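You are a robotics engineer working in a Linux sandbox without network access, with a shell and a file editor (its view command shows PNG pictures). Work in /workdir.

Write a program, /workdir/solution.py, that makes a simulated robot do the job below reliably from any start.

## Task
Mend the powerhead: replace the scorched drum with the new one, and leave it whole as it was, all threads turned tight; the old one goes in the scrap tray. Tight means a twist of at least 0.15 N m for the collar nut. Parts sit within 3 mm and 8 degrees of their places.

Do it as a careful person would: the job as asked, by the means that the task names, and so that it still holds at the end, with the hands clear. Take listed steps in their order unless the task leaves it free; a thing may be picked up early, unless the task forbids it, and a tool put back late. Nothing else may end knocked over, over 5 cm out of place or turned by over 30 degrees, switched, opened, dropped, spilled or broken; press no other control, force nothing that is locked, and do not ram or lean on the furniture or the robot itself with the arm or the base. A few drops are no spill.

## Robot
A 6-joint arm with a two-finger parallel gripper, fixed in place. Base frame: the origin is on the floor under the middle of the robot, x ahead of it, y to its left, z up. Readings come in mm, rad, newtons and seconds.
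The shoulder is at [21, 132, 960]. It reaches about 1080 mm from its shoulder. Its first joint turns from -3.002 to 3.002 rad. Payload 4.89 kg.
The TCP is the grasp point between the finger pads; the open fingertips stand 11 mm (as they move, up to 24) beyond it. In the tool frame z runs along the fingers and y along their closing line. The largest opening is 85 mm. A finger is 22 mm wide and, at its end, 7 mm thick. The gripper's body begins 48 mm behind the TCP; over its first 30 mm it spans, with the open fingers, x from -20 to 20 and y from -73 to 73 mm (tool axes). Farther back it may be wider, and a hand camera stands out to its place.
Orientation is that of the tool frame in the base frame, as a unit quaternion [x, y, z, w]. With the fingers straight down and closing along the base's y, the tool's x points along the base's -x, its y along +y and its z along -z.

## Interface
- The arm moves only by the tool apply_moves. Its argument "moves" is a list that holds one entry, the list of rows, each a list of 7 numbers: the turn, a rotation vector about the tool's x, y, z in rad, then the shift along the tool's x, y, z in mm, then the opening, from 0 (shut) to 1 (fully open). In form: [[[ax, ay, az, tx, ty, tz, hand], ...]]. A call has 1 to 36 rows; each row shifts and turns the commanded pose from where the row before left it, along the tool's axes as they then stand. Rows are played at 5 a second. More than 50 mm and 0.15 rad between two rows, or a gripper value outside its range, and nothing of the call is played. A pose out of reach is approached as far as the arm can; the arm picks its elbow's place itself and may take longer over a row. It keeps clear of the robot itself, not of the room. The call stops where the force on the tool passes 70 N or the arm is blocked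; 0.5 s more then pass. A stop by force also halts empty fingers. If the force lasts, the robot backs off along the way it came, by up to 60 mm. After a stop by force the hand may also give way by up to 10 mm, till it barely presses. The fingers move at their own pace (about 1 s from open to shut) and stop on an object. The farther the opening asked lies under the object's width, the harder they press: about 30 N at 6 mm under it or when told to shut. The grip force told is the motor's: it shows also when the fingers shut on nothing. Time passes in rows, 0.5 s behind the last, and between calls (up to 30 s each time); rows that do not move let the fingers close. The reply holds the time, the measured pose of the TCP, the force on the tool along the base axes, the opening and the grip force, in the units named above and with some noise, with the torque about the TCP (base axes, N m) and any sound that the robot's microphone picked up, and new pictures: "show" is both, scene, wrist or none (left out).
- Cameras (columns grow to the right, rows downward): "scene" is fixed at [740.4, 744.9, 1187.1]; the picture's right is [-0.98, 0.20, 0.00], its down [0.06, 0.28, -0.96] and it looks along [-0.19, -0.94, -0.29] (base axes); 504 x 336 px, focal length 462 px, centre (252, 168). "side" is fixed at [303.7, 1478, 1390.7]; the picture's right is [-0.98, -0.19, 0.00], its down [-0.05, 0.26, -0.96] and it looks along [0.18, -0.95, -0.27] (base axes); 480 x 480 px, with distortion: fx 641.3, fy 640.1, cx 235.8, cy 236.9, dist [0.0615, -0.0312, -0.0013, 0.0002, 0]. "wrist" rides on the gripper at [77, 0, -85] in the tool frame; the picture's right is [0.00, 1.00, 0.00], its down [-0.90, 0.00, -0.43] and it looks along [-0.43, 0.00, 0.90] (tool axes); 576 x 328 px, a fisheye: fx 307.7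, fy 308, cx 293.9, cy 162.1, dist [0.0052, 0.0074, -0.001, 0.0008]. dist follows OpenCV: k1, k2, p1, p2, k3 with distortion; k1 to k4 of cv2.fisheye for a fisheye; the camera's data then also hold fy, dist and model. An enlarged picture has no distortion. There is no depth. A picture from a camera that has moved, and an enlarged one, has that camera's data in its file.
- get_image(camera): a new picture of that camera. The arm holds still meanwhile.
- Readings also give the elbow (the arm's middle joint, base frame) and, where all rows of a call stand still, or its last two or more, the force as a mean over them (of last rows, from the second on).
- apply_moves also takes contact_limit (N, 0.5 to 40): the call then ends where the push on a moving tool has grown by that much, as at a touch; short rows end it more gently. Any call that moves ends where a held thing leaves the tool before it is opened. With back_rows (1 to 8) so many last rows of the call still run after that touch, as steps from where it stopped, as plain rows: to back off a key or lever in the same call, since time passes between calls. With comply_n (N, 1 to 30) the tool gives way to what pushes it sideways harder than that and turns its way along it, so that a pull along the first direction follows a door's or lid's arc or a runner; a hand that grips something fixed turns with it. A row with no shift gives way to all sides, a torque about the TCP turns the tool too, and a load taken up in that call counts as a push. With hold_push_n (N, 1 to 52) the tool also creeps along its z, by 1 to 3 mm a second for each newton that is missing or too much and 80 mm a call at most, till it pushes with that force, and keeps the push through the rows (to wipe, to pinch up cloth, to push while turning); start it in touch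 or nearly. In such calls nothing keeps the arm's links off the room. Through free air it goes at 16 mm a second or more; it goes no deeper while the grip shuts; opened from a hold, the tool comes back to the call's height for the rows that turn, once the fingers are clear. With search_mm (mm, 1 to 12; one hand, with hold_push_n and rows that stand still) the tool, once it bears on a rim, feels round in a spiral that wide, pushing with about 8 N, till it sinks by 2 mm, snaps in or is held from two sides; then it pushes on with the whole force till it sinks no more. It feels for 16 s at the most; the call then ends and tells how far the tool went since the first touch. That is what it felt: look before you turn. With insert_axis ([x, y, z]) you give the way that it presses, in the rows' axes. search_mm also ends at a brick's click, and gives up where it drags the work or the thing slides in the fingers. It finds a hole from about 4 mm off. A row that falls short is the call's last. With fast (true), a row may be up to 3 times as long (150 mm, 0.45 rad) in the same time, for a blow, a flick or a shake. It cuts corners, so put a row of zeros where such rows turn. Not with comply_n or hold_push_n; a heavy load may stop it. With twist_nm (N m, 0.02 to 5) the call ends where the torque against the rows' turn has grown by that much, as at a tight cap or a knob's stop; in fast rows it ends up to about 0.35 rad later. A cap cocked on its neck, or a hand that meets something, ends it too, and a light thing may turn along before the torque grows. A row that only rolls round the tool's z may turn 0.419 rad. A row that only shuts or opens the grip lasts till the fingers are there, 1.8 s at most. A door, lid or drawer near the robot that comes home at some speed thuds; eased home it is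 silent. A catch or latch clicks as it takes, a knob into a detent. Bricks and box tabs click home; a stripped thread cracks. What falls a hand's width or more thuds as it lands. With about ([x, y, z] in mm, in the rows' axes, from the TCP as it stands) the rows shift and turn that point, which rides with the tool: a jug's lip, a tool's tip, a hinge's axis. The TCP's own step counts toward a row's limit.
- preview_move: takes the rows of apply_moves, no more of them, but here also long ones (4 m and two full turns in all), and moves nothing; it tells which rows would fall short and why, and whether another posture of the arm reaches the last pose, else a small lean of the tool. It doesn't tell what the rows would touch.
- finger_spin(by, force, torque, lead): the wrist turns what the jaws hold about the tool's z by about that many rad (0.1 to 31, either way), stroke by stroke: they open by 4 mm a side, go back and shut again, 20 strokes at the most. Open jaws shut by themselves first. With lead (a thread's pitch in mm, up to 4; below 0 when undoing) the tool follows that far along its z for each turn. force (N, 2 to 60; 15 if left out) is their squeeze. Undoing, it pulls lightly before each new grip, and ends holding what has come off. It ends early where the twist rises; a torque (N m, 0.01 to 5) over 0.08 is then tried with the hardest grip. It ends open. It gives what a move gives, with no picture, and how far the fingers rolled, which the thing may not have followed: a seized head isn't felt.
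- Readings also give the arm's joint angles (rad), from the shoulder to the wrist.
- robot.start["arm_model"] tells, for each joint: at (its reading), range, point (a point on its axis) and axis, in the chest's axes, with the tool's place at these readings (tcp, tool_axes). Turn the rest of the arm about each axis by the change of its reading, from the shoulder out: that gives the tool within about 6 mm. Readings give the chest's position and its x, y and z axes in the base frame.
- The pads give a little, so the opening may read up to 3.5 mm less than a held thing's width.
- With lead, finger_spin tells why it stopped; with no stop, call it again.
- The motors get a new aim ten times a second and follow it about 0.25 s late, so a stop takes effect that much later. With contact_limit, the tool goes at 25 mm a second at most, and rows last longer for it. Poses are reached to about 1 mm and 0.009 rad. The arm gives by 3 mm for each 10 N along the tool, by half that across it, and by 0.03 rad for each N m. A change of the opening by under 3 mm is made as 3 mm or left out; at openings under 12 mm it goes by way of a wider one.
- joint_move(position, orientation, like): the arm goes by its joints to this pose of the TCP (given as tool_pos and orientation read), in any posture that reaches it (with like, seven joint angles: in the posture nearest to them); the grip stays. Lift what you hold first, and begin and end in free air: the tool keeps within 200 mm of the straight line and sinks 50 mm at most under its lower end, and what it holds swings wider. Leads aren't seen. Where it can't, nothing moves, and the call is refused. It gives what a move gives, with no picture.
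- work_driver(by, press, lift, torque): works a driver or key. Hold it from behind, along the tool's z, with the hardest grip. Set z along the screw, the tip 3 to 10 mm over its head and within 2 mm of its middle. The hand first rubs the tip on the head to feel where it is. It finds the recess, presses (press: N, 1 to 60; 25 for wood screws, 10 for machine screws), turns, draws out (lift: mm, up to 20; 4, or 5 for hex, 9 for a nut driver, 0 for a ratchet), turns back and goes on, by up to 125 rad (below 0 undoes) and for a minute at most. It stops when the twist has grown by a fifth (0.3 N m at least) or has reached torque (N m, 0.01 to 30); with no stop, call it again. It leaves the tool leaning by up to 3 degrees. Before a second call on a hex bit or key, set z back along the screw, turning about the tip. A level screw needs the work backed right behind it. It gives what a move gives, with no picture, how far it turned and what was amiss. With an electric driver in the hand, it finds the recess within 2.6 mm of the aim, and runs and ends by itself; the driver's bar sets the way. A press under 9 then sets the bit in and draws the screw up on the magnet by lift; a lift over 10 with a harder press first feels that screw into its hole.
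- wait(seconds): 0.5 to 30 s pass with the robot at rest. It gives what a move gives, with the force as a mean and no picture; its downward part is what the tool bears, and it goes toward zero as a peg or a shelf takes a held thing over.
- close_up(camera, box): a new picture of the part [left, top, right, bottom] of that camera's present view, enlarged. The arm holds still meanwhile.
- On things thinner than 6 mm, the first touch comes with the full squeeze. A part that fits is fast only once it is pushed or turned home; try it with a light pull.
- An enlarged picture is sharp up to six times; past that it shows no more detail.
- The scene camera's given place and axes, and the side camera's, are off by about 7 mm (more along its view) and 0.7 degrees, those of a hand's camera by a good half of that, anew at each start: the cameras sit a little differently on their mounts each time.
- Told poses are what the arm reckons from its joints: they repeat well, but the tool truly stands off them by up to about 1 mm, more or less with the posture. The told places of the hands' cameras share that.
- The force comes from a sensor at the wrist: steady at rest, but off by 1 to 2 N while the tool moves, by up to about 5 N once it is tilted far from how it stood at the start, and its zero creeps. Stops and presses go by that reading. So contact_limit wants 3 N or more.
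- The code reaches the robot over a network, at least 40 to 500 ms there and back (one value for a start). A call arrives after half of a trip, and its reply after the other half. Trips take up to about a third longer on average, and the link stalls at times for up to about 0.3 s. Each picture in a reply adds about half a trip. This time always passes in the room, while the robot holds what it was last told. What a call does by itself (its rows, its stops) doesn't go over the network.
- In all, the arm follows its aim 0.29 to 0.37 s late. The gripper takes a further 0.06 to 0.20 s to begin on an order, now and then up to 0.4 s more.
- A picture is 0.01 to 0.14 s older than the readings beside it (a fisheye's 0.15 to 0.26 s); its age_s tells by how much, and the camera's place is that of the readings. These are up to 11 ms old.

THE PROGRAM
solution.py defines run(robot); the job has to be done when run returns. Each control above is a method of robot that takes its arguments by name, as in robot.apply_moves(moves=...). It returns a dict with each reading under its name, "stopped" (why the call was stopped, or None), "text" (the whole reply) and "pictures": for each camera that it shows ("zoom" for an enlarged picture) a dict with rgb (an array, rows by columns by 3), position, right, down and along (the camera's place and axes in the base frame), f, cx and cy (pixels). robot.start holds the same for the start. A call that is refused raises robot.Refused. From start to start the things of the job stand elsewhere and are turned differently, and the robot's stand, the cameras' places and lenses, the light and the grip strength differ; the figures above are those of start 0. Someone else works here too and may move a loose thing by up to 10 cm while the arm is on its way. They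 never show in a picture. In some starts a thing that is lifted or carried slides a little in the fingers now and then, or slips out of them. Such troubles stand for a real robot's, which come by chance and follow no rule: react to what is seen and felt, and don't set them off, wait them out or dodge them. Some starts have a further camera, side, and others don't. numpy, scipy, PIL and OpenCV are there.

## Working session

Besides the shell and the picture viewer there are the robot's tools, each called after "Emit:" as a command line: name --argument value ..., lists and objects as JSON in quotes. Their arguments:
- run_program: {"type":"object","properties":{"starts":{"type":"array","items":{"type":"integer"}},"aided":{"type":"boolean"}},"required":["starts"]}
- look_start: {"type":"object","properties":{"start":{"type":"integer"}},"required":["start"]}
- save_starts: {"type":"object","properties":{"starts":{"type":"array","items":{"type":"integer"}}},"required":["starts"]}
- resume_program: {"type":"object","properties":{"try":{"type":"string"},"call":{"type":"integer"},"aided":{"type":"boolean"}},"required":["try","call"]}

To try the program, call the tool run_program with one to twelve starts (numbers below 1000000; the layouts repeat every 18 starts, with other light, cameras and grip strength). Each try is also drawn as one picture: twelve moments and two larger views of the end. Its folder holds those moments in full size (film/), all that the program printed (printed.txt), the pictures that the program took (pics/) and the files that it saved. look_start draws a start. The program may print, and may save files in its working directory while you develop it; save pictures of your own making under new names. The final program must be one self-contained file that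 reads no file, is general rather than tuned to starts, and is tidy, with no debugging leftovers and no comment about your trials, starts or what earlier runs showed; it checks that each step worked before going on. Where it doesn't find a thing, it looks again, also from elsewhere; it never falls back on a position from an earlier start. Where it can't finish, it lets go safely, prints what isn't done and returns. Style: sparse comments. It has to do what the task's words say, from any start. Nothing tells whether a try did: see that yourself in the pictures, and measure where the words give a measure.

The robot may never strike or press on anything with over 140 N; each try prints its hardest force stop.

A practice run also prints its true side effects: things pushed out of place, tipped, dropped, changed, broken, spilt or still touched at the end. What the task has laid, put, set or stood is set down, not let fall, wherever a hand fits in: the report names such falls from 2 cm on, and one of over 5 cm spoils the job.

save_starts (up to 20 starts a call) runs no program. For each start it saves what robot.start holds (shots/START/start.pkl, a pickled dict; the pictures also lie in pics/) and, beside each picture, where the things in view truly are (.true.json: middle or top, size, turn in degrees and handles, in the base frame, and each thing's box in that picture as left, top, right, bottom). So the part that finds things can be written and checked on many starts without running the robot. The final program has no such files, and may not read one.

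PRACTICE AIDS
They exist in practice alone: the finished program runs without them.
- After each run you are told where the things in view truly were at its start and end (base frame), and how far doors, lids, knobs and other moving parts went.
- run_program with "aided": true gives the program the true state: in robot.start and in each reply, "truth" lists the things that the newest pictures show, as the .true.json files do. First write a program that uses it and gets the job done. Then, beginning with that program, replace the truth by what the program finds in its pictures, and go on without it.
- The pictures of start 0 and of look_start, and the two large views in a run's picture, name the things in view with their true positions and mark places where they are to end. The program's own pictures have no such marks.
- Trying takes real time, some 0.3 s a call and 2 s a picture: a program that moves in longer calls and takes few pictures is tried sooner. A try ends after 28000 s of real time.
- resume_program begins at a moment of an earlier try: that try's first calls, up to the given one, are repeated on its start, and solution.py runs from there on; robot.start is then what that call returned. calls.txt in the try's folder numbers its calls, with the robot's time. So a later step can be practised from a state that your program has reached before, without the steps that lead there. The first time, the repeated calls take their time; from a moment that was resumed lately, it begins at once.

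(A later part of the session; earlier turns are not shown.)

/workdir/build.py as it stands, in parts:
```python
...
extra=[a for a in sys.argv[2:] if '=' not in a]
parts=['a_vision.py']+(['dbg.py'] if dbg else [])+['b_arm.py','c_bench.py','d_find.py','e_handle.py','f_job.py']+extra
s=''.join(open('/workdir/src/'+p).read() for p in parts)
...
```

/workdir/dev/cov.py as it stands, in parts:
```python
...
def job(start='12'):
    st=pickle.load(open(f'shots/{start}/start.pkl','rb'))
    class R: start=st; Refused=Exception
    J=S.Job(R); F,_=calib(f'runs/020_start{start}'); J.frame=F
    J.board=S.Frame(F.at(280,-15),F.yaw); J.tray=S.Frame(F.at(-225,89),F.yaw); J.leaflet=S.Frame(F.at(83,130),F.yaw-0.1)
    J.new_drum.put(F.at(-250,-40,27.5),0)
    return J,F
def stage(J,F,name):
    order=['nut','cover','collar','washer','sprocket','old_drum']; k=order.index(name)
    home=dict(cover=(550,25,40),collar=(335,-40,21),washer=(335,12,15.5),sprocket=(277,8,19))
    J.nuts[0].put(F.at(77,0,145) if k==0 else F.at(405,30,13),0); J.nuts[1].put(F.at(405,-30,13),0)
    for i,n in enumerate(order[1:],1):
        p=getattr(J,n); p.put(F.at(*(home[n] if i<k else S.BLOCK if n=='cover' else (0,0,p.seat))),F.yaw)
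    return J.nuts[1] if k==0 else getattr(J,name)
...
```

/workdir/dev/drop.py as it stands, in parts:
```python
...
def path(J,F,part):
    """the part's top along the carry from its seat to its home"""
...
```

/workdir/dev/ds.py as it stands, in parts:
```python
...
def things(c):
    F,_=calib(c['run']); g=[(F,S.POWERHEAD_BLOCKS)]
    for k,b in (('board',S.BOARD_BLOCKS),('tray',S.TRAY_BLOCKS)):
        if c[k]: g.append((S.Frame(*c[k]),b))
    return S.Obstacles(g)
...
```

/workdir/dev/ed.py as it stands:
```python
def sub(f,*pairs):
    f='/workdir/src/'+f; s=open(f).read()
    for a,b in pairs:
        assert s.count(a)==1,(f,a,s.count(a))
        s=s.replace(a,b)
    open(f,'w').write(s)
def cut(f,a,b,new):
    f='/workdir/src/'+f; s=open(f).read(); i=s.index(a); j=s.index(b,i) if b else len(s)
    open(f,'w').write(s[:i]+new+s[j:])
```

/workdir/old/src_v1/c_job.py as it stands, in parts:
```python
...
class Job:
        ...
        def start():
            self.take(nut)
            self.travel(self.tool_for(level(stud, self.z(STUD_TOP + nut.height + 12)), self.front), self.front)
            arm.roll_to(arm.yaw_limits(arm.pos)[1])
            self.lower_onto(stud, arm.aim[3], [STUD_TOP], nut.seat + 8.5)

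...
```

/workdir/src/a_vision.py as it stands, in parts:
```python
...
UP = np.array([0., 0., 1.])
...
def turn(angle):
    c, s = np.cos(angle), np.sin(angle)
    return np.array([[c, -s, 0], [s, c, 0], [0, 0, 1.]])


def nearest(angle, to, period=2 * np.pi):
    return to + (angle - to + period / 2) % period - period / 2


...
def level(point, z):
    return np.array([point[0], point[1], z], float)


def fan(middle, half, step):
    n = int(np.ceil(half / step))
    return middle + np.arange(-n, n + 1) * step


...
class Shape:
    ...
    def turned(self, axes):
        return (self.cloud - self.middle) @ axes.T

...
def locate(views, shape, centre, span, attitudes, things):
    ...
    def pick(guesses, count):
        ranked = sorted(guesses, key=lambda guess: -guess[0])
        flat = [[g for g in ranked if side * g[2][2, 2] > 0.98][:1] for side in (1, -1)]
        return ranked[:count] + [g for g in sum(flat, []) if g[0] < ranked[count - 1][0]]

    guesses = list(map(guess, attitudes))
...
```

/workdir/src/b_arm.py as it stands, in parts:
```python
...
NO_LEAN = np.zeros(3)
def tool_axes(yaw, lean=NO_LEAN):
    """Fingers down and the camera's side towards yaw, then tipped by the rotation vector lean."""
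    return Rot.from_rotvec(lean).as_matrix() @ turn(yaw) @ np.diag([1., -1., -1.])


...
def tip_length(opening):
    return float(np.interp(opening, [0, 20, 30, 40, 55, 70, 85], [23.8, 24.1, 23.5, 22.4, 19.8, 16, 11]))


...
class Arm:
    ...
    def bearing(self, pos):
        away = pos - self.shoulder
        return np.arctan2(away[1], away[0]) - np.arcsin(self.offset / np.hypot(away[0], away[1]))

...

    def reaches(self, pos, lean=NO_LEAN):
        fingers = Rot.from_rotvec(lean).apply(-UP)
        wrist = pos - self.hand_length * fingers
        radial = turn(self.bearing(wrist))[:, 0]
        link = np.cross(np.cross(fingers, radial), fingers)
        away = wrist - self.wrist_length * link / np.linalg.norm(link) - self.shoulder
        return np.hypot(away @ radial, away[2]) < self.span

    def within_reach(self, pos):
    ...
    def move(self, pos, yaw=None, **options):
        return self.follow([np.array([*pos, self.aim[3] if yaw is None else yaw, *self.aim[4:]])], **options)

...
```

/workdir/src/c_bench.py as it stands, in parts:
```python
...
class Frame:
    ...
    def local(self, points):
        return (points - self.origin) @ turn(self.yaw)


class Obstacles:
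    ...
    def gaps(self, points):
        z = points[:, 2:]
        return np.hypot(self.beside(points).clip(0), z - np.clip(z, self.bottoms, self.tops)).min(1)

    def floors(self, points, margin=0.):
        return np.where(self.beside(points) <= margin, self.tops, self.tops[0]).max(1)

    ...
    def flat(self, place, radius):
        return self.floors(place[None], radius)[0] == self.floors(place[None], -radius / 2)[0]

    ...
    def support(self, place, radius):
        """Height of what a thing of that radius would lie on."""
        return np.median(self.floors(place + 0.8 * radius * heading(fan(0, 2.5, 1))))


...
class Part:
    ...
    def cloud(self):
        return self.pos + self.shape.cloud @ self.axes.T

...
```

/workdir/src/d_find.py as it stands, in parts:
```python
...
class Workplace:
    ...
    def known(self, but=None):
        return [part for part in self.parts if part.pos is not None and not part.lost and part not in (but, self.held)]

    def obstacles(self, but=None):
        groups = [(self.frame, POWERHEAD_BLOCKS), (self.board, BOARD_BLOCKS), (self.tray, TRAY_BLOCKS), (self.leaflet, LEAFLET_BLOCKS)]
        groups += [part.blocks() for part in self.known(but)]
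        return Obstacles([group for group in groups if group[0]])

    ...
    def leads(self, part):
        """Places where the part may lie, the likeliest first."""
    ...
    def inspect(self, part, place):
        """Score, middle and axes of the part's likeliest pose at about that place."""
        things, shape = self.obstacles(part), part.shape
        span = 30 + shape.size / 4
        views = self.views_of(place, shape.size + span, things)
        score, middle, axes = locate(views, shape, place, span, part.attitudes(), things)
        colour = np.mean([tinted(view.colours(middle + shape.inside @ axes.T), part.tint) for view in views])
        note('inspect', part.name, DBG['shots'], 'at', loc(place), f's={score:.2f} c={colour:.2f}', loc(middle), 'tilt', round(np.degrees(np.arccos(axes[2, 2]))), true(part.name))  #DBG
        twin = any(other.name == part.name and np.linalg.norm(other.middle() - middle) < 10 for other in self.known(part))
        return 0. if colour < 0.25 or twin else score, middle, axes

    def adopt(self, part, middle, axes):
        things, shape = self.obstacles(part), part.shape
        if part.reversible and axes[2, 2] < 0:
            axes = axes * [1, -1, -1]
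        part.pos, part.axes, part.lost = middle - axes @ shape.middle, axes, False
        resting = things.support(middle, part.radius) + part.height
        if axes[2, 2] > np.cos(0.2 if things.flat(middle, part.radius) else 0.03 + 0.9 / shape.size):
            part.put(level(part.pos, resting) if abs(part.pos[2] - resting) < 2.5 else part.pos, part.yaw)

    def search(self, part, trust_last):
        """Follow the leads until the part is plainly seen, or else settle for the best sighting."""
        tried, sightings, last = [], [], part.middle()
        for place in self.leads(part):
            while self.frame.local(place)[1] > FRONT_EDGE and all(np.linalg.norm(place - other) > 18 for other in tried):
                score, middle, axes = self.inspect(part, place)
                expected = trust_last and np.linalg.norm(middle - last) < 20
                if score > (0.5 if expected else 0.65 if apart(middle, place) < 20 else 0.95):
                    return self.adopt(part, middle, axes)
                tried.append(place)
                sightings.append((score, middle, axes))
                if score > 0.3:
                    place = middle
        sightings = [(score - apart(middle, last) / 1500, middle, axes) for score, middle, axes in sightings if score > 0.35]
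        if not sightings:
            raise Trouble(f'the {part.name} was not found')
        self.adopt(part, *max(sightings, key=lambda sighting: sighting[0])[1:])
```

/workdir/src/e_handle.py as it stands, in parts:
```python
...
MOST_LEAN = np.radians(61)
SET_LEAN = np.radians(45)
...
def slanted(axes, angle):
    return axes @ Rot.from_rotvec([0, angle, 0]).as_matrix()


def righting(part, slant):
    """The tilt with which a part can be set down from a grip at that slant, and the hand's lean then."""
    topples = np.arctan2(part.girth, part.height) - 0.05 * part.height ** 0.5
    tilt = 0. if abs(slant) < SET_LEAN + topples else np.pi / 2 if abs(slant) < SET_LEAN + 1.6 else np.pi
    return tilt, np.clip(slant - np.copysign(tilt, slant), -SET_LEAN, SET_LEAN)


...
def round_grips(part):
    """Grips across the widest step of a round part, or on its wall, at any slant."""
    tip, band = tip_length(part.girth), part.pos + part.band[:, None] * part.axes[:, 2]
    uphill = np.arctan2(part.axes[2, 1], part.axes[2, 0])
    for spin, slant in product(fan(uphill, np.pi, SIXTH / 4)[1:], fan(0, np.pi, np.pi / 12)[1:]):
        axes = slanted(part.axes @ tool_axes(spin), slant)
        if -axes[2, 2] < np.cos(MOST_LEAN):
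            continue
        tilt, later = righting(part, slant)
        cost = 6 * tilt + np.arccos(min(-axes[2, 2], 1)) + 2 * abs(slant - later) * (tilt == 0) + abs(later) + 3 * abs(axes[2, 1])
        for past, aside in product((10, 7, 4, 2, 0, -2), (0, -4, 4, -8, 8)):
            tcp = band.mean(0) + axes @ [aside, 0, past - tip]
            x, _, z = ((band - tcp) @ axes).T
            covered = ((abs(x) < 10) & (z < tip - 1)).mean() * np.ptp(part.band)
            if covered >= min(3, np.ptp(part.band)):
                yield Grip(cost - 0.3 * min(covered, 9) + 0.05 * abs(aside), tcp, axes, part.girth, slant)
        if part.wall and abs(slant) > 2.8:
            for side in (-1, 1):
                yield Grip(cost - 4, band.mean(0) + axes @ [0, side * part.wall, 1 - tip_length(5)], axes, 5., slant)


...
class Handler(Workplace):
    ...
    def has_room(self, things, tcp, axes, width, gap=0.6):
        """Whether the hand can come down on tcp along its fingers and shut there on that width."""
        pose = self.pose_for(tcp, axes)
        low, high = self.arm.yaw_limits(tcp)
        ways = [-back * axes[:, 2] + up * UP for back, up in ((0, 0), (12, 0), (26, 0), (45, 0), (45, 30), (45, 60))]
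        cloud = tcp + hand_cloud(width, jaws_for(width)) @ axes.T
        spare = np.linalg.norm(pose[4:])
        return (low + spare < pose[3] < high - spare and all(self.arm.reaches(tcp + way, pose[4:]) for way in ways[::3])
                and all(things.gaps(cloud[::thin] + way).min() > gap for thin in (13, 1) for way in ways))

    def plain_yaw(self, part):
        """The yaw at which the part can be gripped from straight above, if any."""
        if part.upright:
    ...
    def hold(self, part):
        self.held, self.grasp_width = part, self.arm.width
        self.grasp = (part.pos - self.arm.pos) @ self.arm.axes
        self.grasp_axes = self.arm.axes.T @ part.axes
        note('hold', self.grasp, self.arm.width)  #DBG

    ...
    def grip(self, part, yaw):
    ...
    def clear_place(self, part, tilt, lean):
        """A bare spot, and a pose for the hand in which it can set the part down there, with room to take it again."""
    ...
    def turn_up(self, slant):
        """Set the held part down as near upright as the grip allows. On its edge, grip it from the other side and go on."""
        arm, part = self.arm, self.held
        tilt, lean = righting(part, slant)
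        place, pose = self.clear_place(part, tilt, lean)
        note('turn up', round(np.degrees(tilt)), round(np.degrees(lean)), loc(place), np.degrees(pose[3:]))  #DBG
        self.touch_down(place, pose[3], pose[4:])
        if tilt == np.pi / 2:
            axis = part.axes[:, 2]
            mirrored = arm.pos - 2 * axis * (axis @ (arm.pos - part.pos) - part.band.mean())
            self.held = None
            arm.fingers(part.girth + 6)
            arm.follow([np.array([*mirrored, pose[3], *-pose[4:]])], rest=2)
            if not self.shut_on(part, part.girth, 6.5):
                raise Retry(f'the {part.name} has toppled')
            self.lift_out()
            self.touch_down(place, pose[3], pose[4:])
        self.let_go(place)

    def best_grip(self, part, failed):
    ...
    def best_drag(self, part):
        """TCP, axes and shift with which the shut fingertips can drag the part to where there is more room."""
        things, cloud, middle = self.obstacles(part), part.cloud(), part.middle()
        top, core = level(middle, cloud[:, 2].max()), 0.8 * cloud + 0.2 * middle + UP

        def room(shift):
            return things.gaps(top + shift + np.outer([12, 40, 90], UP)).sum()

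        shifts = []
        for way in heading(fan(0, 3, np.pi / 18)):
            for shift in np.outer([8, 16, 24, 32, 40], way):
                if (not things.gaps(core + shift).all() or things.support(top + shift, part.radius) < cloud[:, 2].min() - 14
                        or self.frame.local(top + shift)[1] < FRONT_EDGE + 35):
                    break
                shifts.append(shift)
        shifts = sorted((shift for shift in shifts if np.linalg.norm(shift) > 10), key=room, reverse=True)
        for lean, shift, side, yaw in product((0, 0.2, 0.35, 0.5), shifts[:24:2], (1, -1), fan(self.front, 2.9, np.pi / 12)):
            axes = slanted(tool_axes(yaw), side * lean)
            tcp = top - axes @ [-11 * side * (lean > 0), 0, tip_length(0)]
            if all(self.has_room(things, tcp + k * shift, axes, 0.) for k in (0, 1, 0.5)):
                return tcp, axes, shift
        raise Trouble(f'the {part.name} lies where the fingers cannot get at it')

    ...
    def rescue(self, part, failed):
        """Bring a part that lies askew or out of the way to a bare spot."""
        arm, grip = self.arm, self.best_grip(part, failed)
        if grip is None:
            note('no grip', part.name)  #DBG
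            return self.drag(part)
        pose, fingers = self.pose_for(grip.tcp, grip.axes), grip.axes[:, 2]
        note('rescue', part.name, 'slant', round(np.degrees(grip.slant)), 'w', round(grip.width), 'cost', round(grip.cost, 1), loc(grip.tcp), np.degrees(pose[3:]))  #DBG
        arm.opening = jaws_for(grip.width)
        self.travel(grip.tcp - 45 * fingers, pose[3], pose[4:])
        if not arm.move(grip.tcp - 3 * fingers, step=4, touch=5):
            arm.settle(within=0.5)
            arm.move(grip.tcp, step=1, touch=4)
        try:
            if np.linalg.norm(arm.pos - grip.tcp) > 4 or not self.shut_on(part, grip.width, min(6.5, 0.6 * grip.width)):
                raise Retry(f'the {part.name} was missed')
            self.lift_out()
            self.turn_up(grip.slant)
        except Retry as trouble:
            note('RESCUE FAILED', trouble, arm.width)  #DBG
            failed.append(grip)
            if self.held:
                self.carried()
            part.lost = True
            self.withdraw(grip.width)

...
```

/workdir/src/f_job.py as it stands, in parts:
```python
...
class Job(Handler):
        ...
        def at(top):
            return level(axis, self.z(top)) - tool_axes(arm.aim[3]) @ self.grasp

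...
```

View /tmp/m.png

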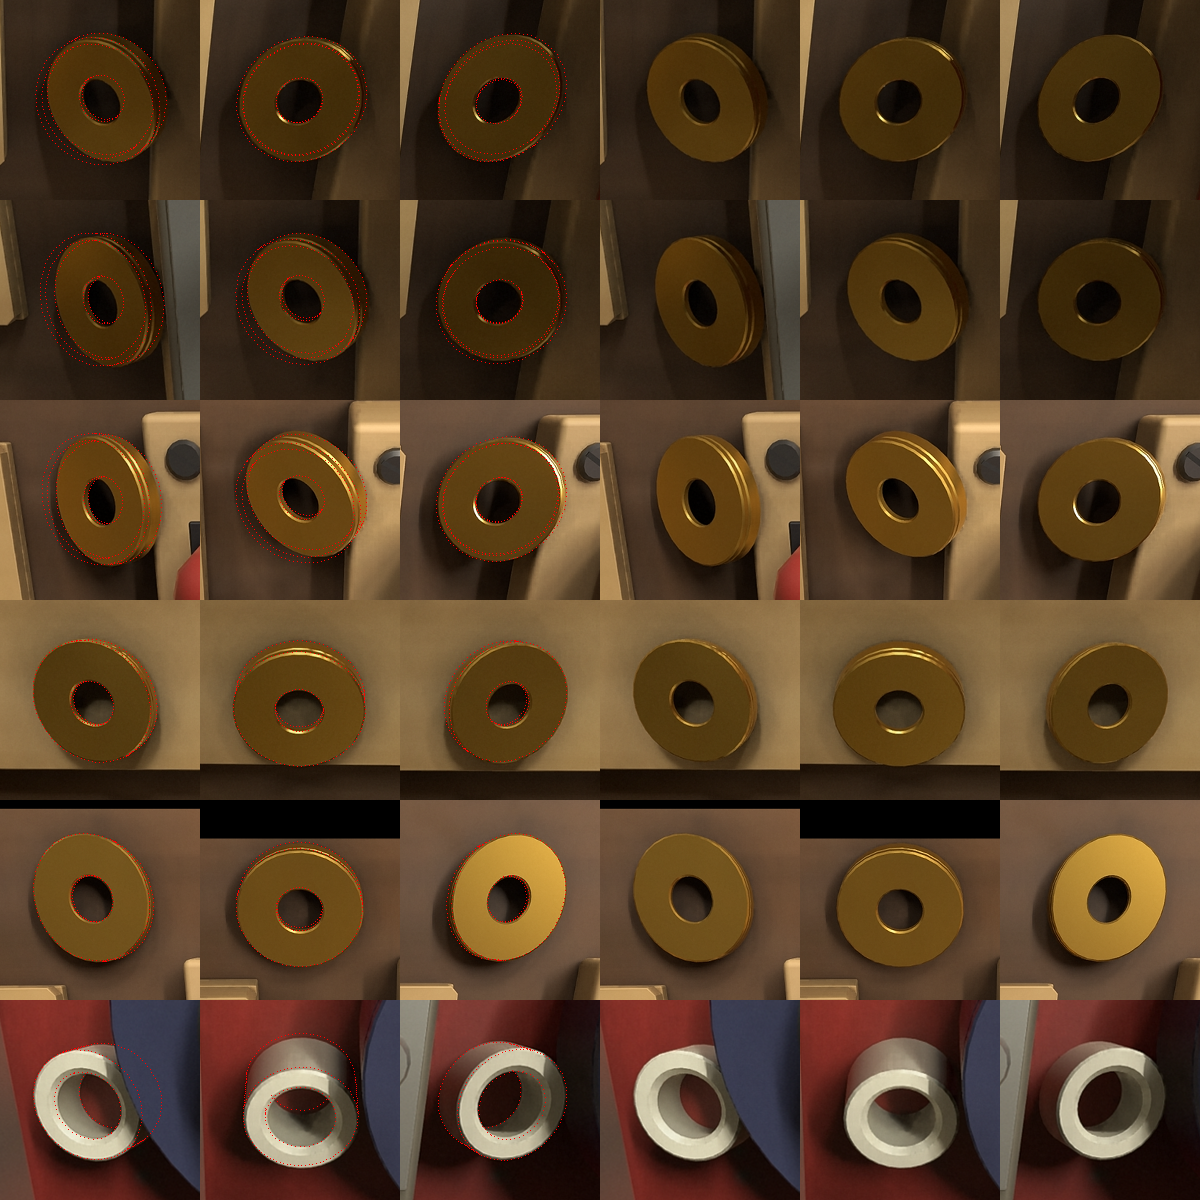

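```bash
cd /workdir && for d in runs/02[23]_*; do python3 dev/dr.py ${d:5:3} ${d##*start} | grep washer | cut -c1-330; done; grep -l "turn up 90" runs/*/log.txt | while read f; do grep -B12 "turn up 90" $f | grep "^rescue cup" | sed "s|^|$f |" | cut -c1-150; done
```

```text
L1502 drill cup washer 0  RETRY(ed out of the fingers [119.8 3.9 180. ] ) .insp#898(45,13,95 t35/35 e1 s1.07) NOGRIP insp#901(45,13,96 t36/35 e1 s1.04) NOGRIP insp#904(45,13,96 t36/35 e1 s1.06) NOGRIP insp#907(45,13,95 t34/35 e1 s1.05) NOGRIP insp#910(45,13,96 t36/35 e1 s1.07) NOGRIP insp#913(45,13,96 t36/35 e1 s1.07) NOGRIP ins
L409 drill cup washer 0  RETRY(ed out of the fingers [336.4 12.2 47.2] ) .insp#163(241,10,21 t2/0 e0 s1.13) RECOVERED 
L451 drill cup washer 1  RETRY(ed out of the fingers [179.3 7.6 166.9] ) .insp#173(230,9,21 t1/0 e1 s1.19) RECOVERED 
L441 drill cup washer 0  RETRY(ed out of the fingers [336.4 13.3 46.7] ) .insp#119(260,12,12 t4/0 e1 s1.31) RETRY(ed out of the fingers [336.1 13.3 45.8] ) insp#124(333,14,13 t2/0 e1 s1.28) RECOVERED 
L502 drill cup washer 1  RETRY(ed out of the fingers [71.9 3.7 181.1] ) .insp#135(182,7,2 t175/180 e1 s1.03) NOGRIP insp#138(182,7,2 t178/180 e1 s1.07) NOGRIP insp#141(182,7,2 t178/180 e1 s1.02) NOGRIP insp#144(182,7,2 t178/180 e1 s1.03) NOGRIP insp#147(182,7,2 t178/180 e1 s1.05) NOGRIP insp#150(182,7,2 t178/180 e1 s1.07) NOGRIP
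L423 drill cup washer 0  RETRY(ed out of the fingers [334.4 11.9 45.9] ) .insp#112(253,10,18 t19/21 e0 s1.31) R0 U0/0 RECOVERED 
L477 drill cup washer 1  RETRY(ed out of the fingers [215.6 6.6 105.9] ) .insp#123(287,10,13 t4/0 e1 s1.33) RECOVERED 
```

```bash
cd /workdir && cat dev/ev.py dev/t7.py; sed -n 52,110p runs/026_start1/log.txt | grep -v "travel<views_of" | cut -c1-210
```

```text
import sys,time; sys.path.insert(0,'/workdir/dev')
from ds import *
from multiprocessing import Pool
cv2.setNumThreads(1)
def one(c):
    sh=shots(c['run']); F,_=calib(c['run']); n=c['n']; V=[view(c['run'],sh,k) for k in (n-2,n-1,n)]
    P=MK[c['name']](); t=time.time(); span=30+P.shape.size/4
    s,mid,ax=S.locate(V,P.shape,F.at(*c['place']),span,P.attitudes(),things(c))
    tilt=np.degrees(np.arccos(ax[2,2])); T=c['true']
    there=T is not None and np.abs(T[0]-c['place']).max()<span
    err=np.linalg.norm(F.local(mid)-T[0]) if T else 99; tt=min(T[1],180-T[1]) if T and P.reversible else T and T[1]
    if P.reversible: tilt=min(tilt,180-tilt)
    ok=err<3+P.shape.size/12 and abs(tilt-tt)<9
    return f"{c['run'][5:]}#{n} {c['name']:9} {'THERE' if there else 'no   '} {'ok ' if ok else 'BAD' if there else '   '} s={s:.2f} err={err:.1f} tilt={tilt:.0f}/{T and T[1]} {[(float(a),b) for a,b in S.DBG['alts']]} {time.time()-t:.0f}s"
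if __name__=='__main__':
    C=[c for p in sys.argv[1].split(',') for c in cases('runs/'+p+'*')]
    if len(sys.argv)>2: exec(sys.argv[2])
    seen=set(); D=[]
    for c in C:
        key=(c['run'],c['name'],tuple(np.round(c['place']/12)),c['true'] and c['true'][1])
        if key not in seen: seen.add(key); D.append(c)
    with Pool(2) as p:
        for r in p.imap(one,D): print(r,flush=True)
import sys,time; sys.path.insert(0,'/workdir/dev')
from ds import *
ims=[]
want=[a.split(':') for a in sys.argv[1:]]
for r,n in want:
    c=[c for c in cases('runs/'+r) if c['n']==int(n)][0]
    sh=shots(c['run']); F,_=calib(c['run']); n=c['n']; V=[view(c['run'],sh,k) for k in (n-2,n-1,n)]
    P=MK[c['name']]()
    s,mid,ax=S.locate(V,P.shape,F.at(*c['place']),30+P.shape.size/4,P.attitudes(),things(c))
    print(c['run'],n,c['name'],round(s,2),F.local(mid),round(np.degrees(np.arccos(ax[2,2]))),c['true'],S.DBG['alts'],flush=True)
    ims.append(np.hstack([overlay(V,P.shape,mid,ax,200),overlay(V,P.shape,mid,ax,200,False)]))
cv2.imwrite('/tmp/m.png',np.vstack(ims))
  [141] unscrew<pick n=32  p=[125.4  -0.2 167. ] d=[-0.2  0.  -2.2] yaw=284 f=[ 0.3  0.1 -0.2] tz=-0.01 w=18.9  
  [149] unscrew<pick n=32  p=[125.1  -0.1 168.2] d=[ 0.1 -0.1 -2.6] yaw=284 f=[ 0.7 -0.2 -0.4] tz=0.0 w=18.9  
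  [151] unscrew<pick n=4 [5.0] p=[125.3  -0.4 172.5] d=[-0.1  0.2 -2.9] yaw=283 f=[ 0.5  0.1 -0.5] tz=-0.01 w=18.9  
  [152] lift_out<pick n=1 [12.0] p=[125.5  -0.3 177.5] d=[-0.3  0.1 -2.9] yaw=283 f=[ 0.6  0.  -0.8] tz=0.0 w=18.9  
  [155] roll_to<pick n=8  p=[125.5  -0.3 177.9] d=[-0.3  0.1 -3.3] yaw=135 f=[ 0.  -0.3 -0.2] tz=-0.01 w=18.9  
  [156] lift_out<pick n=1 [12.0] p=[125.4  -0.5 183. ] d=[-0.2  0.3 -3.4] yaw=135 f=[0.6 0.2 0. ] tz=-0.01 w=18.9  
  [161] travel<touch_down n=14  p=[311.2 -18.9  56.8] d=[ 94.1  -7.  -17.4] yaw=135 f=[ 0.48 -0.04 -0.03] tz=0.0 w=0.0 FORCED: left the tool 
RETRY collar nut a part slipped out of the fingers [311.2 -18.9  56.8]
inspect collar nut 19 at [310.8 -18.   16.8] s=0.95 c=0.94 [294.  -23.4  15.7] tilt 178 T[ 77.9  -0.3 138.8] y-135 t0 z[852.0, 865.0] T[294.2 -23.3  15.8] y73 t180 z[730.0, 743.0]
rescue collar nut slant -135 w 24 cost 9.8 [292.2 -13.1  38.6] [141.9   25.49  34.6   -0.  ]
  [184] travel<rescue n=16  p=[288.1  18.1  71.6] d=[-0.5 -0.9 -0.1] yaw=142 f=[-1.61  0.73  0.86] tz=-0.02 w=30.8  
  [187] rescue<take n=11 [5.0] p=[292.5  -9.8  41.1] d=[-0.6 -1.3 -0.3] yaw=142 f=[-0.8  0.4  0.6] tz=-0.01 w=30.8  
  [188] settle<rescue n=1  p=[292.3 -11.6  40.9] d=[-0.4  0.5 -0.1] yaw=142 f=[-1.   1.1  0.4] tz=0.01 w=30.8  
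  [189] settle<rescue n=1  p=[291.5 -10.9  40.8] d=[ 0.4 -0.2  0. ] yaw=142 f=[-1.5  0.9  0.4] tz=-0.02 w=30.8  
  [191] rescue<take n=3 [4.0] p=[292.5 -12.9  38.7] d=[-0.3 -0.2 -0.1] yaw=142 f=[-1.7  0.8  0.5] tz=-0.04 w=30.8  
  [193] fingers<shut_on n=2  p=[291.6 -13.8  38.5] d=[0.6 0.7 0.1] yaw=142 f=[-1.54  0.51  0.8 ] tz=-0.06 w=22.0  
hold [-13.    -0.64  27.93] 22.0
  [194] lift_out<rescue n=3 [12.0] p=[292.  -13.7  50.1] d=[0.2 0.6 0.7] yaw=142 f=[-1.6  1.  -0.5] tz=-0.03 w=22.0  
turn up 90 -45 [300.  -0.  10.] [180.11   0.09 -45.     0.  ]
  [201] travel<touch_down n=30  p=[315.5 -16.6  47.1] d=[-0.1  0.3 -0.4] yaw=180 f=[ 0.89  0.26 -1.97] tz=-0.04 w=22.0  
  [204] touch_down<turn_up n=7 [4.0] p=[315.5 -16.5  34.6] d=[-0.1  0.2 -4.9] yaw=180 f=[ 0.4  0.3 -1.3] tz=-0.04 w=22.0 stopped in row 7: the force on the tool changed  
set down collar nut off by -0.2
  [205] fingers<turn_up n=2  p=[315.5 -16.5  34.6] d=[0. 0. 0.] yaw=180 f=[ 0.57  0.22 -1.18] tz=0.0 w=30.4  
  [209] turn_up<rescue n=14  p=[283.4  15.   34.7] d=[0.6 0.3 0. ] yaw=180 f=[-1.29  0.71  0.83] tz=0.05 w=30.4  
  [211] fingers<shut_on n=2  p=[283.5  15.1  34.9] d=[ 0.5  0.2 -0.2] yaw=180 f=[-0.66  0.79  0.85] tz=0.09 w=0.0  
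RESCUE FAILED the collar nut has toppled 0.0
  [213] fingers<withdraw n=2  p=[283.5  15.1  34.9] d=[ 0.5  0.2 -0.2] yaw=180 f=[-0.58  0.87  0.69] tz=0.08 w=36.0  
  [214] withdraw<rescue n=3  p=[270.3  28.9  54.1] d=[-0.4  0.2  0.5] yaw=180 f=[-0.85  0.88  0.85] tz=0.08 w=36.0  
inspect collar nut 22 at [300.2  -0.1  16.8] s=0.45 c=0.84 [308.9  -7.8  18.9] tilt 93 T[ 77.9  -0.3 138.8] y-135 t0 z[852.0, 865.0] T[309.8  -7.8  19.8] y144 t101 z[723.0, 758.0]
  [235] travel<look_from n=10  p=[330.5 -39.3 240.1] d=[-0.5 -0.7 -0.1] yaw=135 f=[-0.24  0.05 -0.34] tz=0.0 w=85.2  
changes 23 (330, -40, 240) [[306.0, -3.0]] [0.68] T[ 77.9  -0.3 138.8] y-135 t0 z[852.0, 865.0] T[309.8  -7.8  19.8] y144 t101 z[723.0, 758.0]
  [238] travel<look_from n=8  p=[180.2 -40.  240.8] d=[-0.2  0.  -0.8] yaw=135 f=[ 0.13  0.15 -0.38] tz=0.0 w=85.2  
changes 24 (180, -40, 240) [[320.0, -2.0], [86.0, 81.0]] [0.77 0.47] T[ 77.9  -0.3 138.8] y-135 t0 z[852.0, 865.0] T[309.8  -7.8  19.8] y144 t101 z[723.0, 758.0]
inspect collar nut 27 at [128.9  -8.3 148.7] s=0.11 c=0.06 [138.6 -23.2 121.1] tilt 94 T[ 77.9  -0.3 138.8] y-135 t0 z[852.0, 865.0] T[309.8  -7.8  19.8] y144 t101 z[723.0, 758.0]
  [259] travel<look_from n=12  p=[480.8 -39.2 239.8] d=[-0.8 -0.8  0.2] yaw=135 f=[ 0.3  -0.23 -0.27] tz=0.0 w=85.2  
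changes 28 (480, -40, 240) [[294.0, -2.0]] [0.69] T[ 77.9  -0.3 138.8] y-135 t0 z[852.0, 865.0] T[309.8  -7.8  19.8] y144 t101 z[723.0, 758.0]
  [264] travel<look_from n=14  p=[119.8 119.9 300.3] d=[ 0.2  0.1 -0.3] yaw=135 f=[0.08 0.4  0.3 ] tz=0.01 w=85.2  
changes 29 (120, 120, 300) [[104.0, 339.0], [112.0, 332.0], [111.0, 332.0], [110.0, 333.0], [109.0, 334.0], [108.0, 335.0], [107.0, 336.0], [106.0, 337.0], [105.0, 338.0], [112.0, 331.0], [104.0, 340.0], [103.0
inspect collar nut 32 at [109.9 233.4 138.6] s=0.25 c=1.00 [122.5 207.5 114.4] tilt 118 T[ 77.9  -0.3 138.8] y-135 t0 z[852.0, 865.0] T[309.8  -7.8  19.8] y144 t101 z[723.0, 758.0]
inspect collar nut 35 at [155.6  62.2   6.5] s=0.11 c=0.00 [155.4  79.2   8.8] tilt 79 T[ 77.9  -0.3 138.8] y-135 t0 z[852.0, 865.0] T[309.8  -7.8  19.8] y144 t101 z[723.0, 758.0]
  [300] travel<look_from n=14  p=[ 30.  -40.4 240.3] d=[ 0.   0.4 -0.3] yaw=135 f=[ 0.28  0.09 -0.01] tz=0.0 w=85.2  
changes 36 (30, -40, 240) [[330.0, -2.0], [195.0, 83.0]] [0.86 0.52] T[ 77.9  -0.3 138.8] y-135 t0 z[852.0, 865.0] T[309.8  -7.8  19.8] y144 t101 z[723.0, 758.0]
  [303] travel<look_from n=9  p=[-20.7 120.1 300. ] d=[ 0.7 -0.1  0. ] yaw=135 f=[0.4  0.5  0.41] tz=0.0 w=85.2  
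changes 37 (-20, 120, 300) [[25.0, 78.0], [113.0, 250.0], [78.0, 275.0]] [0.23 0.13 0.12] T[ 77.9  -0.3 138.8] y-135 t0 z[852.0, 865.0] T[309.8  -7.8  19.8] y144 t101 z[723.0, 758.0]
```

```bash
cd /workdir && python3 - <<'EOF'
import sys; sys.path.insert(0,'/workdir/dev')
from cov import *
J,F=job(); a=J.arm; print(a.hand_length,a.wrist_length,a.offset,a.span,a.shoulder)
m=J.robot.start['arm_model']; print(np.array(m['point'])-m['tcp']); print(np.array(m['axis']))
EOF
(time python3 dev/ev.py 026 "C=[c for c in C if c['true'] and np.abs(c['true'][0]-c['place']).max()<34]" > /tmp/ev0.txt) 2>&1 | grep real; grep -c " ok " /tmp/ev0.txt; grep BAD /tmp/ev0.txt
```

```text
242.0940105492614 99.86468999999994 134.00489000000005 804.9041603988729 [ 59.9   0.  959.9]
[[-490.7  143.  -119.4]
 [-418.7  260.7 -119.4]
 [-418.7  260.7 -119.4]
 [-481.4  145.5  305.5]
 [-151.4  -56.3  242.1]
 [ -85.1   52.   242.1]
 [   0.1   -0.1  142. ]]
[[ 0.   0.   1. ]
 [ 0.5  0.9  0. ]
 [ 0.   0.   0. ]
 [ 0.5  0.9  0. ]
 [-0.5 -0.9  0. ]
 [-0.9  0.5  0. ]
 [-0.   0.  -1. ]]
real	0m26.922s
7
```

View /workdir/start0/pics/000_side.png

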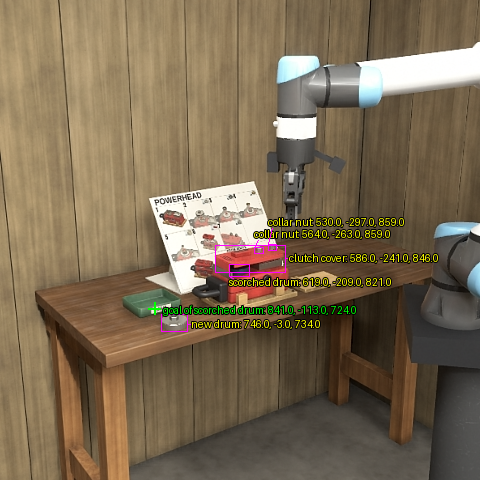

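```bash
cd /workdir && tail -8 /tmp/ev0.txt | cut -c1-250
```

```text
026_start1#19 collar nut THERE ok  s=0.95 err=0.3 tilt=178/180 [(0.95, 178)] 6s
026_start1#22 collar nut THERE ok  s=0.54 err=0.3 tilt=103/101 [(0.54, 103), (-0.16, 174)] 6s
026_start1#57 collar nut THERE ok  s=1.12 err=0.9 tilt=2/0 [(1.12, 2)] 6s
026_start1#71 collar nut THERE ok  s=1.15 err=0.8 tilt=1/0 [(1.15, 1)] 6s
026_start1#78 collar nut THERE ok  s=0.80 err=0.7 tilt=159/160 [(0.8, 159), (0.43, 170)] 7s
026_start1#89 collar nut THERE ok  s=1.08 err=0.4 tilt=1/0 [(1.08, 1)] 7s
026_start1#92 collar nut THERE ok  s=1.18 err=0.8 tilt=2/0 [(1.18, 2)] 7s
```

```bash
cd /workdir && python3 dev/ev.py 026_start1 "C=[c for c in C if c['true'] and np.abs(c['true'][0]-c['place']).max()<34 and c['n']>92][:2]" 2>&1 | tail -12 | cut -c1-200
```

```text
TypeError: 'NoneType' object is not subscriptable
"""

The above exception was the direct cause of the following exception:

Traceback (most recent call last):
  File "/workdir/dev/ev.py", line 23, in <module>
    for r in p.imap(one,D): print(r,flush=True)
             ~~~~~~^^^^^^^
TypeError: 'NoneType' object is not subscriptable
```

```bash
cd /workdir && sed -i "s/P=MK\[c\['name'\]\](); t=/P=MK[c['name']](); P.axes=S.turn(F.yaw); t=/" dev/ev.py && (time python3 dev/ev.py 026,023 "C=[c for c in C if c['true'] and np.abs(c['true'][0]-c['place']).max()<34]" > /tmp/ev0.txt) 2>&1 | grep real; grep -c " ok " /tmp/ev0.txt; grep BAD /tmp/ev0.txt; grep " ok " /tmp/ev0.txt | awk -F's=' '{split($2,a," "); if (a[1]<0.66) print}'
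```

```text
real	4m51.923s
126
026_start10#211 cup washer THERE BAD s=0.68 err=2.2 tilt=21/147 [(0.68, 21)] 3s
026_start10#214 cup washer THERE BAD s=0.58 err=2.8 tilt=20/149 [(0.58, 20)] 3s
026_start10#218 cup washer THERE BAD s=0.78 err=2.2 tilt=16/149 [(0.78, 16)] 3s
026_start10#221 cup washer THERE BAD s=0.52 err=3.7 tilt=23/149 [(0.52, 23)] 3s
026_start13#124 cup washer THERE BAD s=0.76 err=1.5 tilt=20/147 [(0.76, 20)] 3s
026_start3#65 collar nut THERE BAD s=-0.09 err=7.9 tilt=137/101 [(-0.09, 137), (-0.95, 7)] 6s
023_start2#104 retaining collar THERE BAD s=0.19 err=37.4 tilt=59/90 [(0.19, 59)] 2s
023_start2#245 retaining collar THERE BAD s=0.40 err=31.6 tilt=79/90 [(0.4, 79)] 3s
023_start2#312 retaining collar THERE BAD s=0.02 err=35.3 tilt=57/90 [(0.02, 57)] 2s
023_start2#448 retaining collar THERE BAD s=0.32 err=36.1 tilt=77/90 [(0.32, 77)] 2s
026_start1#22 collar nut THERE ok  s=0.54 err=0.3 tilt=103/101 [(0.54, 103), (-0.16, 174)] 6s
026_start10#97 retaining collar THERE ok  s=0.50 err=0.2 tilt=4/180 [(0.5, 4)] 3s
026_start10#160 retaining collar THERE ok  s=0.62 err=0.4 tilt=18/161 [(0.62, 18)] 3s
026_start10#173 retaining collar THERE ok  s=0.39 err=0.7 tilt=17/161 [(0.39, 17)] 3s
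026_start3#75 collar nut THERE ok  s=0.61 err=1.0 tilt=107/101 [(0.61, 107)] 6s
026_start3#103 retaining collar THERE ok  s=0.52 err=0.5 tilt=89/90 [(0.52, 89)] 2s
026_start3#128 retaining collar THERE ok  s=0.59 err=0.2 tilt=89/90 [(0.59, 91)] 2s
023_start2#92 retaining collar THERE ok  s=0.43 err=1.5 tilt=84/90 [(0.43, 84), (0.01, 5)] 3s
023_start2#128 retaining collar THERE ok  s=0.62 err=0.8 tilt=89/90 [(0.62, 89)] 3s
023_start2#162 retaining collar THERE ok  s=0.42 err=1.2 tilt=83/90 [(0.42, 97), (0.02, 10)] 2s
023_start2#173 retaining collar THERE ok  s=0.61 err=0.8 tilt=90/90 [(0.61, 90)] 3s
023_start2#242 retaining collar THERE ok  s=0.65 err=0.5 tilt=90/90 [(0.65, 90)] 3s
023_start2#362 retaining collar THERE ok  s=0.42 err=1.0 tilt=84/90 [(0.42, 84)] 3s
023_start2#581 retaining collar THERE ok  s=0.46 err=0.9 tilt=84/90 [(0.46, 84), (0.02, 5)] 3s
023_start2#756 retaining collar no    ok  s=0.61 err=0.6 tilt=90/90 [(0.61, 90)] 3s
```

```bash
cd /workdir && python3 - <<'EOF'
import sys; sys.path.insert(0,'dev')
from ed import *
sub('a_vision.py',("""        flat = [[g for g in ranked if side * g[2][2, 2] > 0.98][:1] for side in (1, -1)]
        return ranked[:count] + [g for g in sum(flat, []) if g[0] < ranked[count - 1][0]]
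""","""        kinds = {np.digitize(g[2][2, 2], (-0.98, -0.5, 0.5, 0.98)): g for g in ranked[::-1]}
        return ranked[:count] + [g for g in kinds.values() if g[0] < ranked[count - 1][0]]
"""))
EOF
W="C=[c for c in C if c['true'] and np.abs(c['true'][0]-c['place']).max()<34 and c['name']=='cup washer']"
python3 dev/ev.py 026,023 "$W" | cut -c1-150 | awk '{print}' > /tmp/ev1.txt; grep -c " ok " /tmp/ev1.txt; grep -E "BAD|/14" /tmp/ev1.txt
```

```text
24
026_start10#211 cup washer THERE ok  s=0.90 err=0.6 tilt=146/147 [(0.9, 146), (-0.06, 105), (0.68, 21)] 3s
026_start10#214 cup washer THERE ok  s=0.84 err=0.5 tilt=148/149 [(0.84, 148), (0.28, 81), (0.58, 20)] 3s
026_start10#218 cup washer THERE BAD s=0.84 err=0.2 tilt=159/149 [(0.84, 159), (0.17, 112), (0.78, 16)] 3s
026_start10#221 cup washer THERE ok  s=0.81 err=1.4 tilt=148/149 [(0.81, 148), (0.24, 91), (0.52, 23)] 3s
026_start13#124 cup washer THERE ok  s=0.97 err=1.3 tilt=146/147 [(0.97, 146), (0.13, 97), (0.76, 20)] 3s
```

```bash
cd /workdir && python3 - <<'EOF'
import sys; sys.path.insert(0,'dev')
from ed import *
sub('b_arm.py',("""    def reaches(self, pos, lean=NO_LEAN):
        fingers = Rot.from_rotvec(lean).apply(-UP)
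        wrist = pos - self.hand_length * fingers
        radial = turn(self.bearing(wrist))[:, 0]
        link = np.cross(np.cross(fingers, radial), fingers)
        away = wrist - self.wrist_length * link / np.linalg.norm(link) - self.shoulder
        return np.hypot(away @ radial, away[2]) < self.span
""","""    def wrist(self, pos, lean):
        \"\"\"Three points along the link behind the hand: its joints and its cap.\"\"\"
        fingers = Rot.from_rotvec(lean).apply(-UP)
        joint = pos - self.hand_length * fingers
        link = np.cross(np.cross(fingers, turn(self.bearing(joint))[:, 0]), fingers)
        return joint - np.outer([0, 1, 1.3], link) * self.wrist_length / np.linalg.norm(link)

    def reaches(self, pos, lean=NO_LEAN):
        near, far, _ = self.wrist(pos, lean)
        away = far - self.shoulder
        return np.hypot(away @ turn(self.bearing(near))[:, 0], away[2]) < self.span
"""))
cut('d_find.py',"        part.pos, part.axes, part.lost = middle - axes @ shape.middle, axes, False\n","    def search(",
"""        if abs(axes[2, 2]) > np.cos(0.2 if things.flat(middle, part.radius) else 0.03 + 0.9 / shape.size):
            side = np.sign(axes[2, 2])
            axes = turn(np.arctan2(axes[1, 0], axes[0, 0])) * [1, side, side]
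            resting = things.support(middle, part.radius) + part.height / 2
            if abs(middle[2] - resting) < 2.5:
                middle = level(middle, resting)
        part.pos, part.axes, part.lost = middle - axes @ shape.middle, axes, False

""")
sub('d_find.py',("""        twin = any(other.name == part.name and np.linalg.norm(other.middle() - middle) < 10 for other in self.known(part))
        return 0. if colour < 0.25 or twin else score, middle, axes
""","""        for other in self.known(part):
            if np.linalg.norm(other.middle() - middle) < 5:
                score *= 0 if other.name == part.name else 0.6
        return score * (colour > 0.25), middle, axes
"""),
("""        for place in self.leads(part):
            while""","""        for place in self.leads(part):
            for score, middle, axes in sightings:
                if score > 0.42 and np.linalg.norm(middle - place) < 15 and trust_last:
                    return self.adopt(part, middle, axes)
            while"""))
sub('e_handle.py',("""    topples = np.arctan2(part.girth, part.height) - 0.05 * part.height ** 0.5
    tilt = 0. if abs(slant) < SET_LEAN + topples else np.pi / 2 if abs(slant) < SET_LEAN + 1.6 else np.pi
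    return tilt, np.clip(slant - np.copysign(tilt, slant), -SET_LEAN, SET_LEAN)
""","""    topples = np.arctan2(part.girth, part.height) - 0.012 * part.height
    most = MOST_LEAN if SET_LEAN + topples < slant < MOST_LEAN + topples else SET_LEAN
    tilt = 0. if abs(slant) < most + topples else np.pi / 2 if abs(slant) < most + 1.6 else np.pi
    return tilt, np.clip(slant - np.copysign(tilt, slant), -most, most)
"""),
("product((10, 7, 4, 2, 0, -2), (0, -4, 4, -8, 8))","product((10, 7, 4, 2, 1, 0, -2), (0, -3, 3, -6, 6, -8, 8, -10, 10))"),
("if covered >= min(3, np.ptp(part.band)):","if covered >= min(2.5, np.ptp(part.band)):"),
("""        return (low + spare < pose[3] < high - spare and all(self.arm.reaches(tcp + way, pose[4:]) for way in ways[::3])
                and all(things.gaps(cloud[::thin] + way).min() > gap for thin in (13, 1) for way in ways))
""","""        return (low + spare < pose[3] < high - spare
                and all(things.gaps(cloud[::thin] + way).min() > gap for thin in (13, 1) for way in ways)
                and all(self.arm.reaches(tcp + way, pose[4:]) for way in ways[::3])
                and things.gaps(self.arm.wrist(tcp, pose[4:])).min() > 55)
"""),
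("""        \"\"\"Set the held part down as near upright as the grip allows. On its edge, grip it from the other side and go on.\"\"\"""",
"""        \"\"\"Set the held part down as near upright as the grip allows. Grip a drum on its edge from the other side and go on.\"\"\""""),
("        if tilt == np.pi / 2:\n            axis","        if tilt == np.pi / 2 and part.wall:\n            axis"),
("            arm.move(grip.tcp, step=1, touch=4)\n","            if not arm.move(grip.tcp, step=1, touch=4):\n                arm.shift(-1.5 * UP, step=0.5, touch=3)\n"),
("np.outer([8, 16, 24, 32, 40], way)","np.outer(range(8, 50, 8), way)"),
("""        for lean, shift, side, yaw in product((0, 0.2, 0.35, 0.5), shifts[:24:2], (1, -1), fan(self.front, 2.9, np.pi / 12)):
            axes = slanted(tool_axes(yaw), side * lean)
            tcp = top - axes @ [-11 * side * (lean > 0), 0, tip_length(0)]
""","""        touches = [(0, 0), (0, 3), (0, -3), *((side * lean, side * 11) for lean in (0.2, 0.35, 0.5) for side in (1, -1))]
        for (slant, aside), shift, yaw in product(touches, shifts[:24:2], fan(self.front, 2.9, np.pi / 12)):
            axes = slanted(tool_axes(yaw), slant)
            tcp = top + axes @ [aside, 0, -tip_length(0)]
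"""),
)
EOF
cat > dev/t9.py <<'EOF'
import sys; sys.path.insert(0,'/workdir/dev')
from cov import *
def test(a):
    start,name,u,v,tilt=a
    J,F=job(start); J.frame.yaw=S.nearest(F.yaw,np.pi*1.25); part=stage(J,F,name); th=J.obstacles(part); p=F.at(u,v); p[2]=th.floors(p[None])[0]
    ax=S.Rot.from_rotvec([np.radians(tilt),0,0]).as_matrix(); mid=p-[0,0,part.shape.turned(ax)[:,2].min()]
    J.adopt(part,mid,ax); t=time.time(); g=J.best_grip(part,[]); out=f'{a} '
    if g:
        tl,lean=S.righting(part,g.slant); out+=f'slant {np.degrees(g.slant):.0f} cost {g.cost:.1f} -> {np.degrees([tl,lean])}'
        J.arm.pos,J.arm.axes,J.arm.width=g.tcp,g.axes,g.width; J.hold(part)
        try: pl,pose=J.clear_place(part,tl,lean); out+=f' at {F.local(pl)} {np.degrees(pose[3:])}'
        except S.Trouble as e: out+=str(e)
    else:
        try: tcp,ax,sh=J.best_drag(part); out+=f'drag {F.local(tcp)} {sh@S.turn(F.yaw)} lean {np.degrees(np.arccos(-ax[2,2])):.0f}'
        except S.Trouble as e: out+=str(e)
    return out+f' {time.time()-t:.0f}s'
if __name__=='__main__':
    with Pool(2) as p:
        for r in p.imap(test,eval(sys.argv[1])): print(r,flush=True)
EOF
python3 dev/t9.py "[(s,'washer',u,v,180) for s in ('12','13','6','4') for u,v in ((284,17),(189,-86),(184,5),(400,40))]+[('12','collar',42,30,0),('12','collar',43,12,0),('12','collar',46,0,0),('12','collar',36,24,90),('12','nut',290,0,180),('13','nut',290,0,180),('12','old_drum',-250,20,180)]"
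```

```text
('12', 'washer', 284, 17, 180) slant 135 cost 4.1 -> [ 0. 61.] at [280.   0.  10.] [ 45.1  43.2 -43.    0. ] 3s
('12', 'washer', 189, -86, 180) slant 135 cost 4.1 -> [ 0. 61.] at [280.   0.  10.] [ 45.1  43.2 -43.    0. ] 3s
('12', 'washer', 184, 5, 180) slant 135 cost 4.1 -> [ 0. 61.] at [280.   0.  10.] [ 45.1  43.2 -43.    0. ] 3s
('12', 'washer', 400, 40, 180) slant 135 cost 4.1 -> [ 0. 61.] at [340.  20.  10.] [ 45.1  43.2 -43.    0. ] 3s
('13', 'washer', 284, 17, 180) slant 135 cost 4.1 -> [ 0. 61.] at [280.   0.  10.] [ 44.9  43.1 -43.2   0. ] 3s
('13', 'washer', 189, -86, 180) slant 135 cost 4.1 -> [ 0. 61.] at [280.   0.  10.] [ 44.9  43.1 -43.2   0. ] 3s
('13', 'washer', 184, 5, 180) slant 135 cost 4.1 -> [ 0. 61.] at [280.   0.  10.] [ 44.9  43.1 -43.2   0. ] 3s
('13', 'washer', 400, 40, 180) slant 135 cost 4.1 -> [ 0. 61.] at [320.   0.  10.] [ 44.9  43.1 -43.2   0. ] 3s
('6', 'washer', 284, 17, 180) slant 135 cost 4.1 -> [ 0. 61.] at [280.  -0.  10.] [ 44.8  43.  -43.2   0. ] 2s
('6', 'washer', 189, -86, 180) slant 135 cost 4.1 -> [ 0. 61.] at [280.  -0.  10.] [ 44.8  43.  -43.2   0. ] 3s
('6', 'washer', 184, 5, 180) slant 135 cost 4.1 -> [ 0. 61.] at [280.  -0.  10.] [ 44.8  43.  -43.2   0. ] 3s
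('6', 'washer', 400, 40, 180) slant 135 cost 4.1 -> [ 0. 61.] at [340.  20.  10.] [ 44.8  43.  -43.2   0. ] 3s
('4', 'washer', 284, 17, 180) slant 135 cost 4.1 -> [ 0. 61.] at [280.   0.  10.] [ 44.8  43.  -43.3   0. ] 3s
('4', 'washer', 189, -86, 180) slant 135 cost 4.1 -> [ 0. 61.] at [280.   0.  10.] [ 44.8  43.  -43.3   0. ] 3s
('4', 'washer', 184, 5, 180) slant 135 cost 4.1 -> [ 0. 61.] at [280.   0.  10.] [ 44.8  43.  -43.3   0. ] 3s
('4', 'washer', 400, 40, 180) slant 135 cost 4.1 -> [ 0. 61.] at [340.  20.  10.] [ 44.8  43.  -43.3   0. ] 3s
('12', 'collar', 42, 30, 0) drag [ 45.   30.  119.8] [  1.4 -15.9   0. ] lean 0 4s
('12', 'collar', 43, 12, 0) slant 0 cost -2.3 -> [0. 0.] at [200.  60.   0.] [225.1   0.   -0.    0. ] 5s
('12', 'collar', 46, 0, 0) slant 0 cost -2.5 -> [0. 0.] at [200.  60.   0.] [225.1   0.   -0.    0. ] 5s
('12', 'collar', 36, 24, 90) drag [ 36.   24.  126.6] [  6.7 -14.5   0. ] lean 0 2s
('12', 'nut', 290, 0, 180) slant -120 cost 8.8 -> [ 90. -30.] at [300.  20.  10.] [ 90.1 -30.   -0.1   0. ] 3s
('13', 'nut', 290, 0, 180) slant -120 cost 8.8 -> [ 90. -30.] at [300.  -0.  10.] [179.9  -0.  -30.    0. ] 3s
('12', 'old_drum', -250, 20, 180) slant 135 cost 8.3 -> [90. 45.]there is no room to turn the scorched drum over 4s
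```

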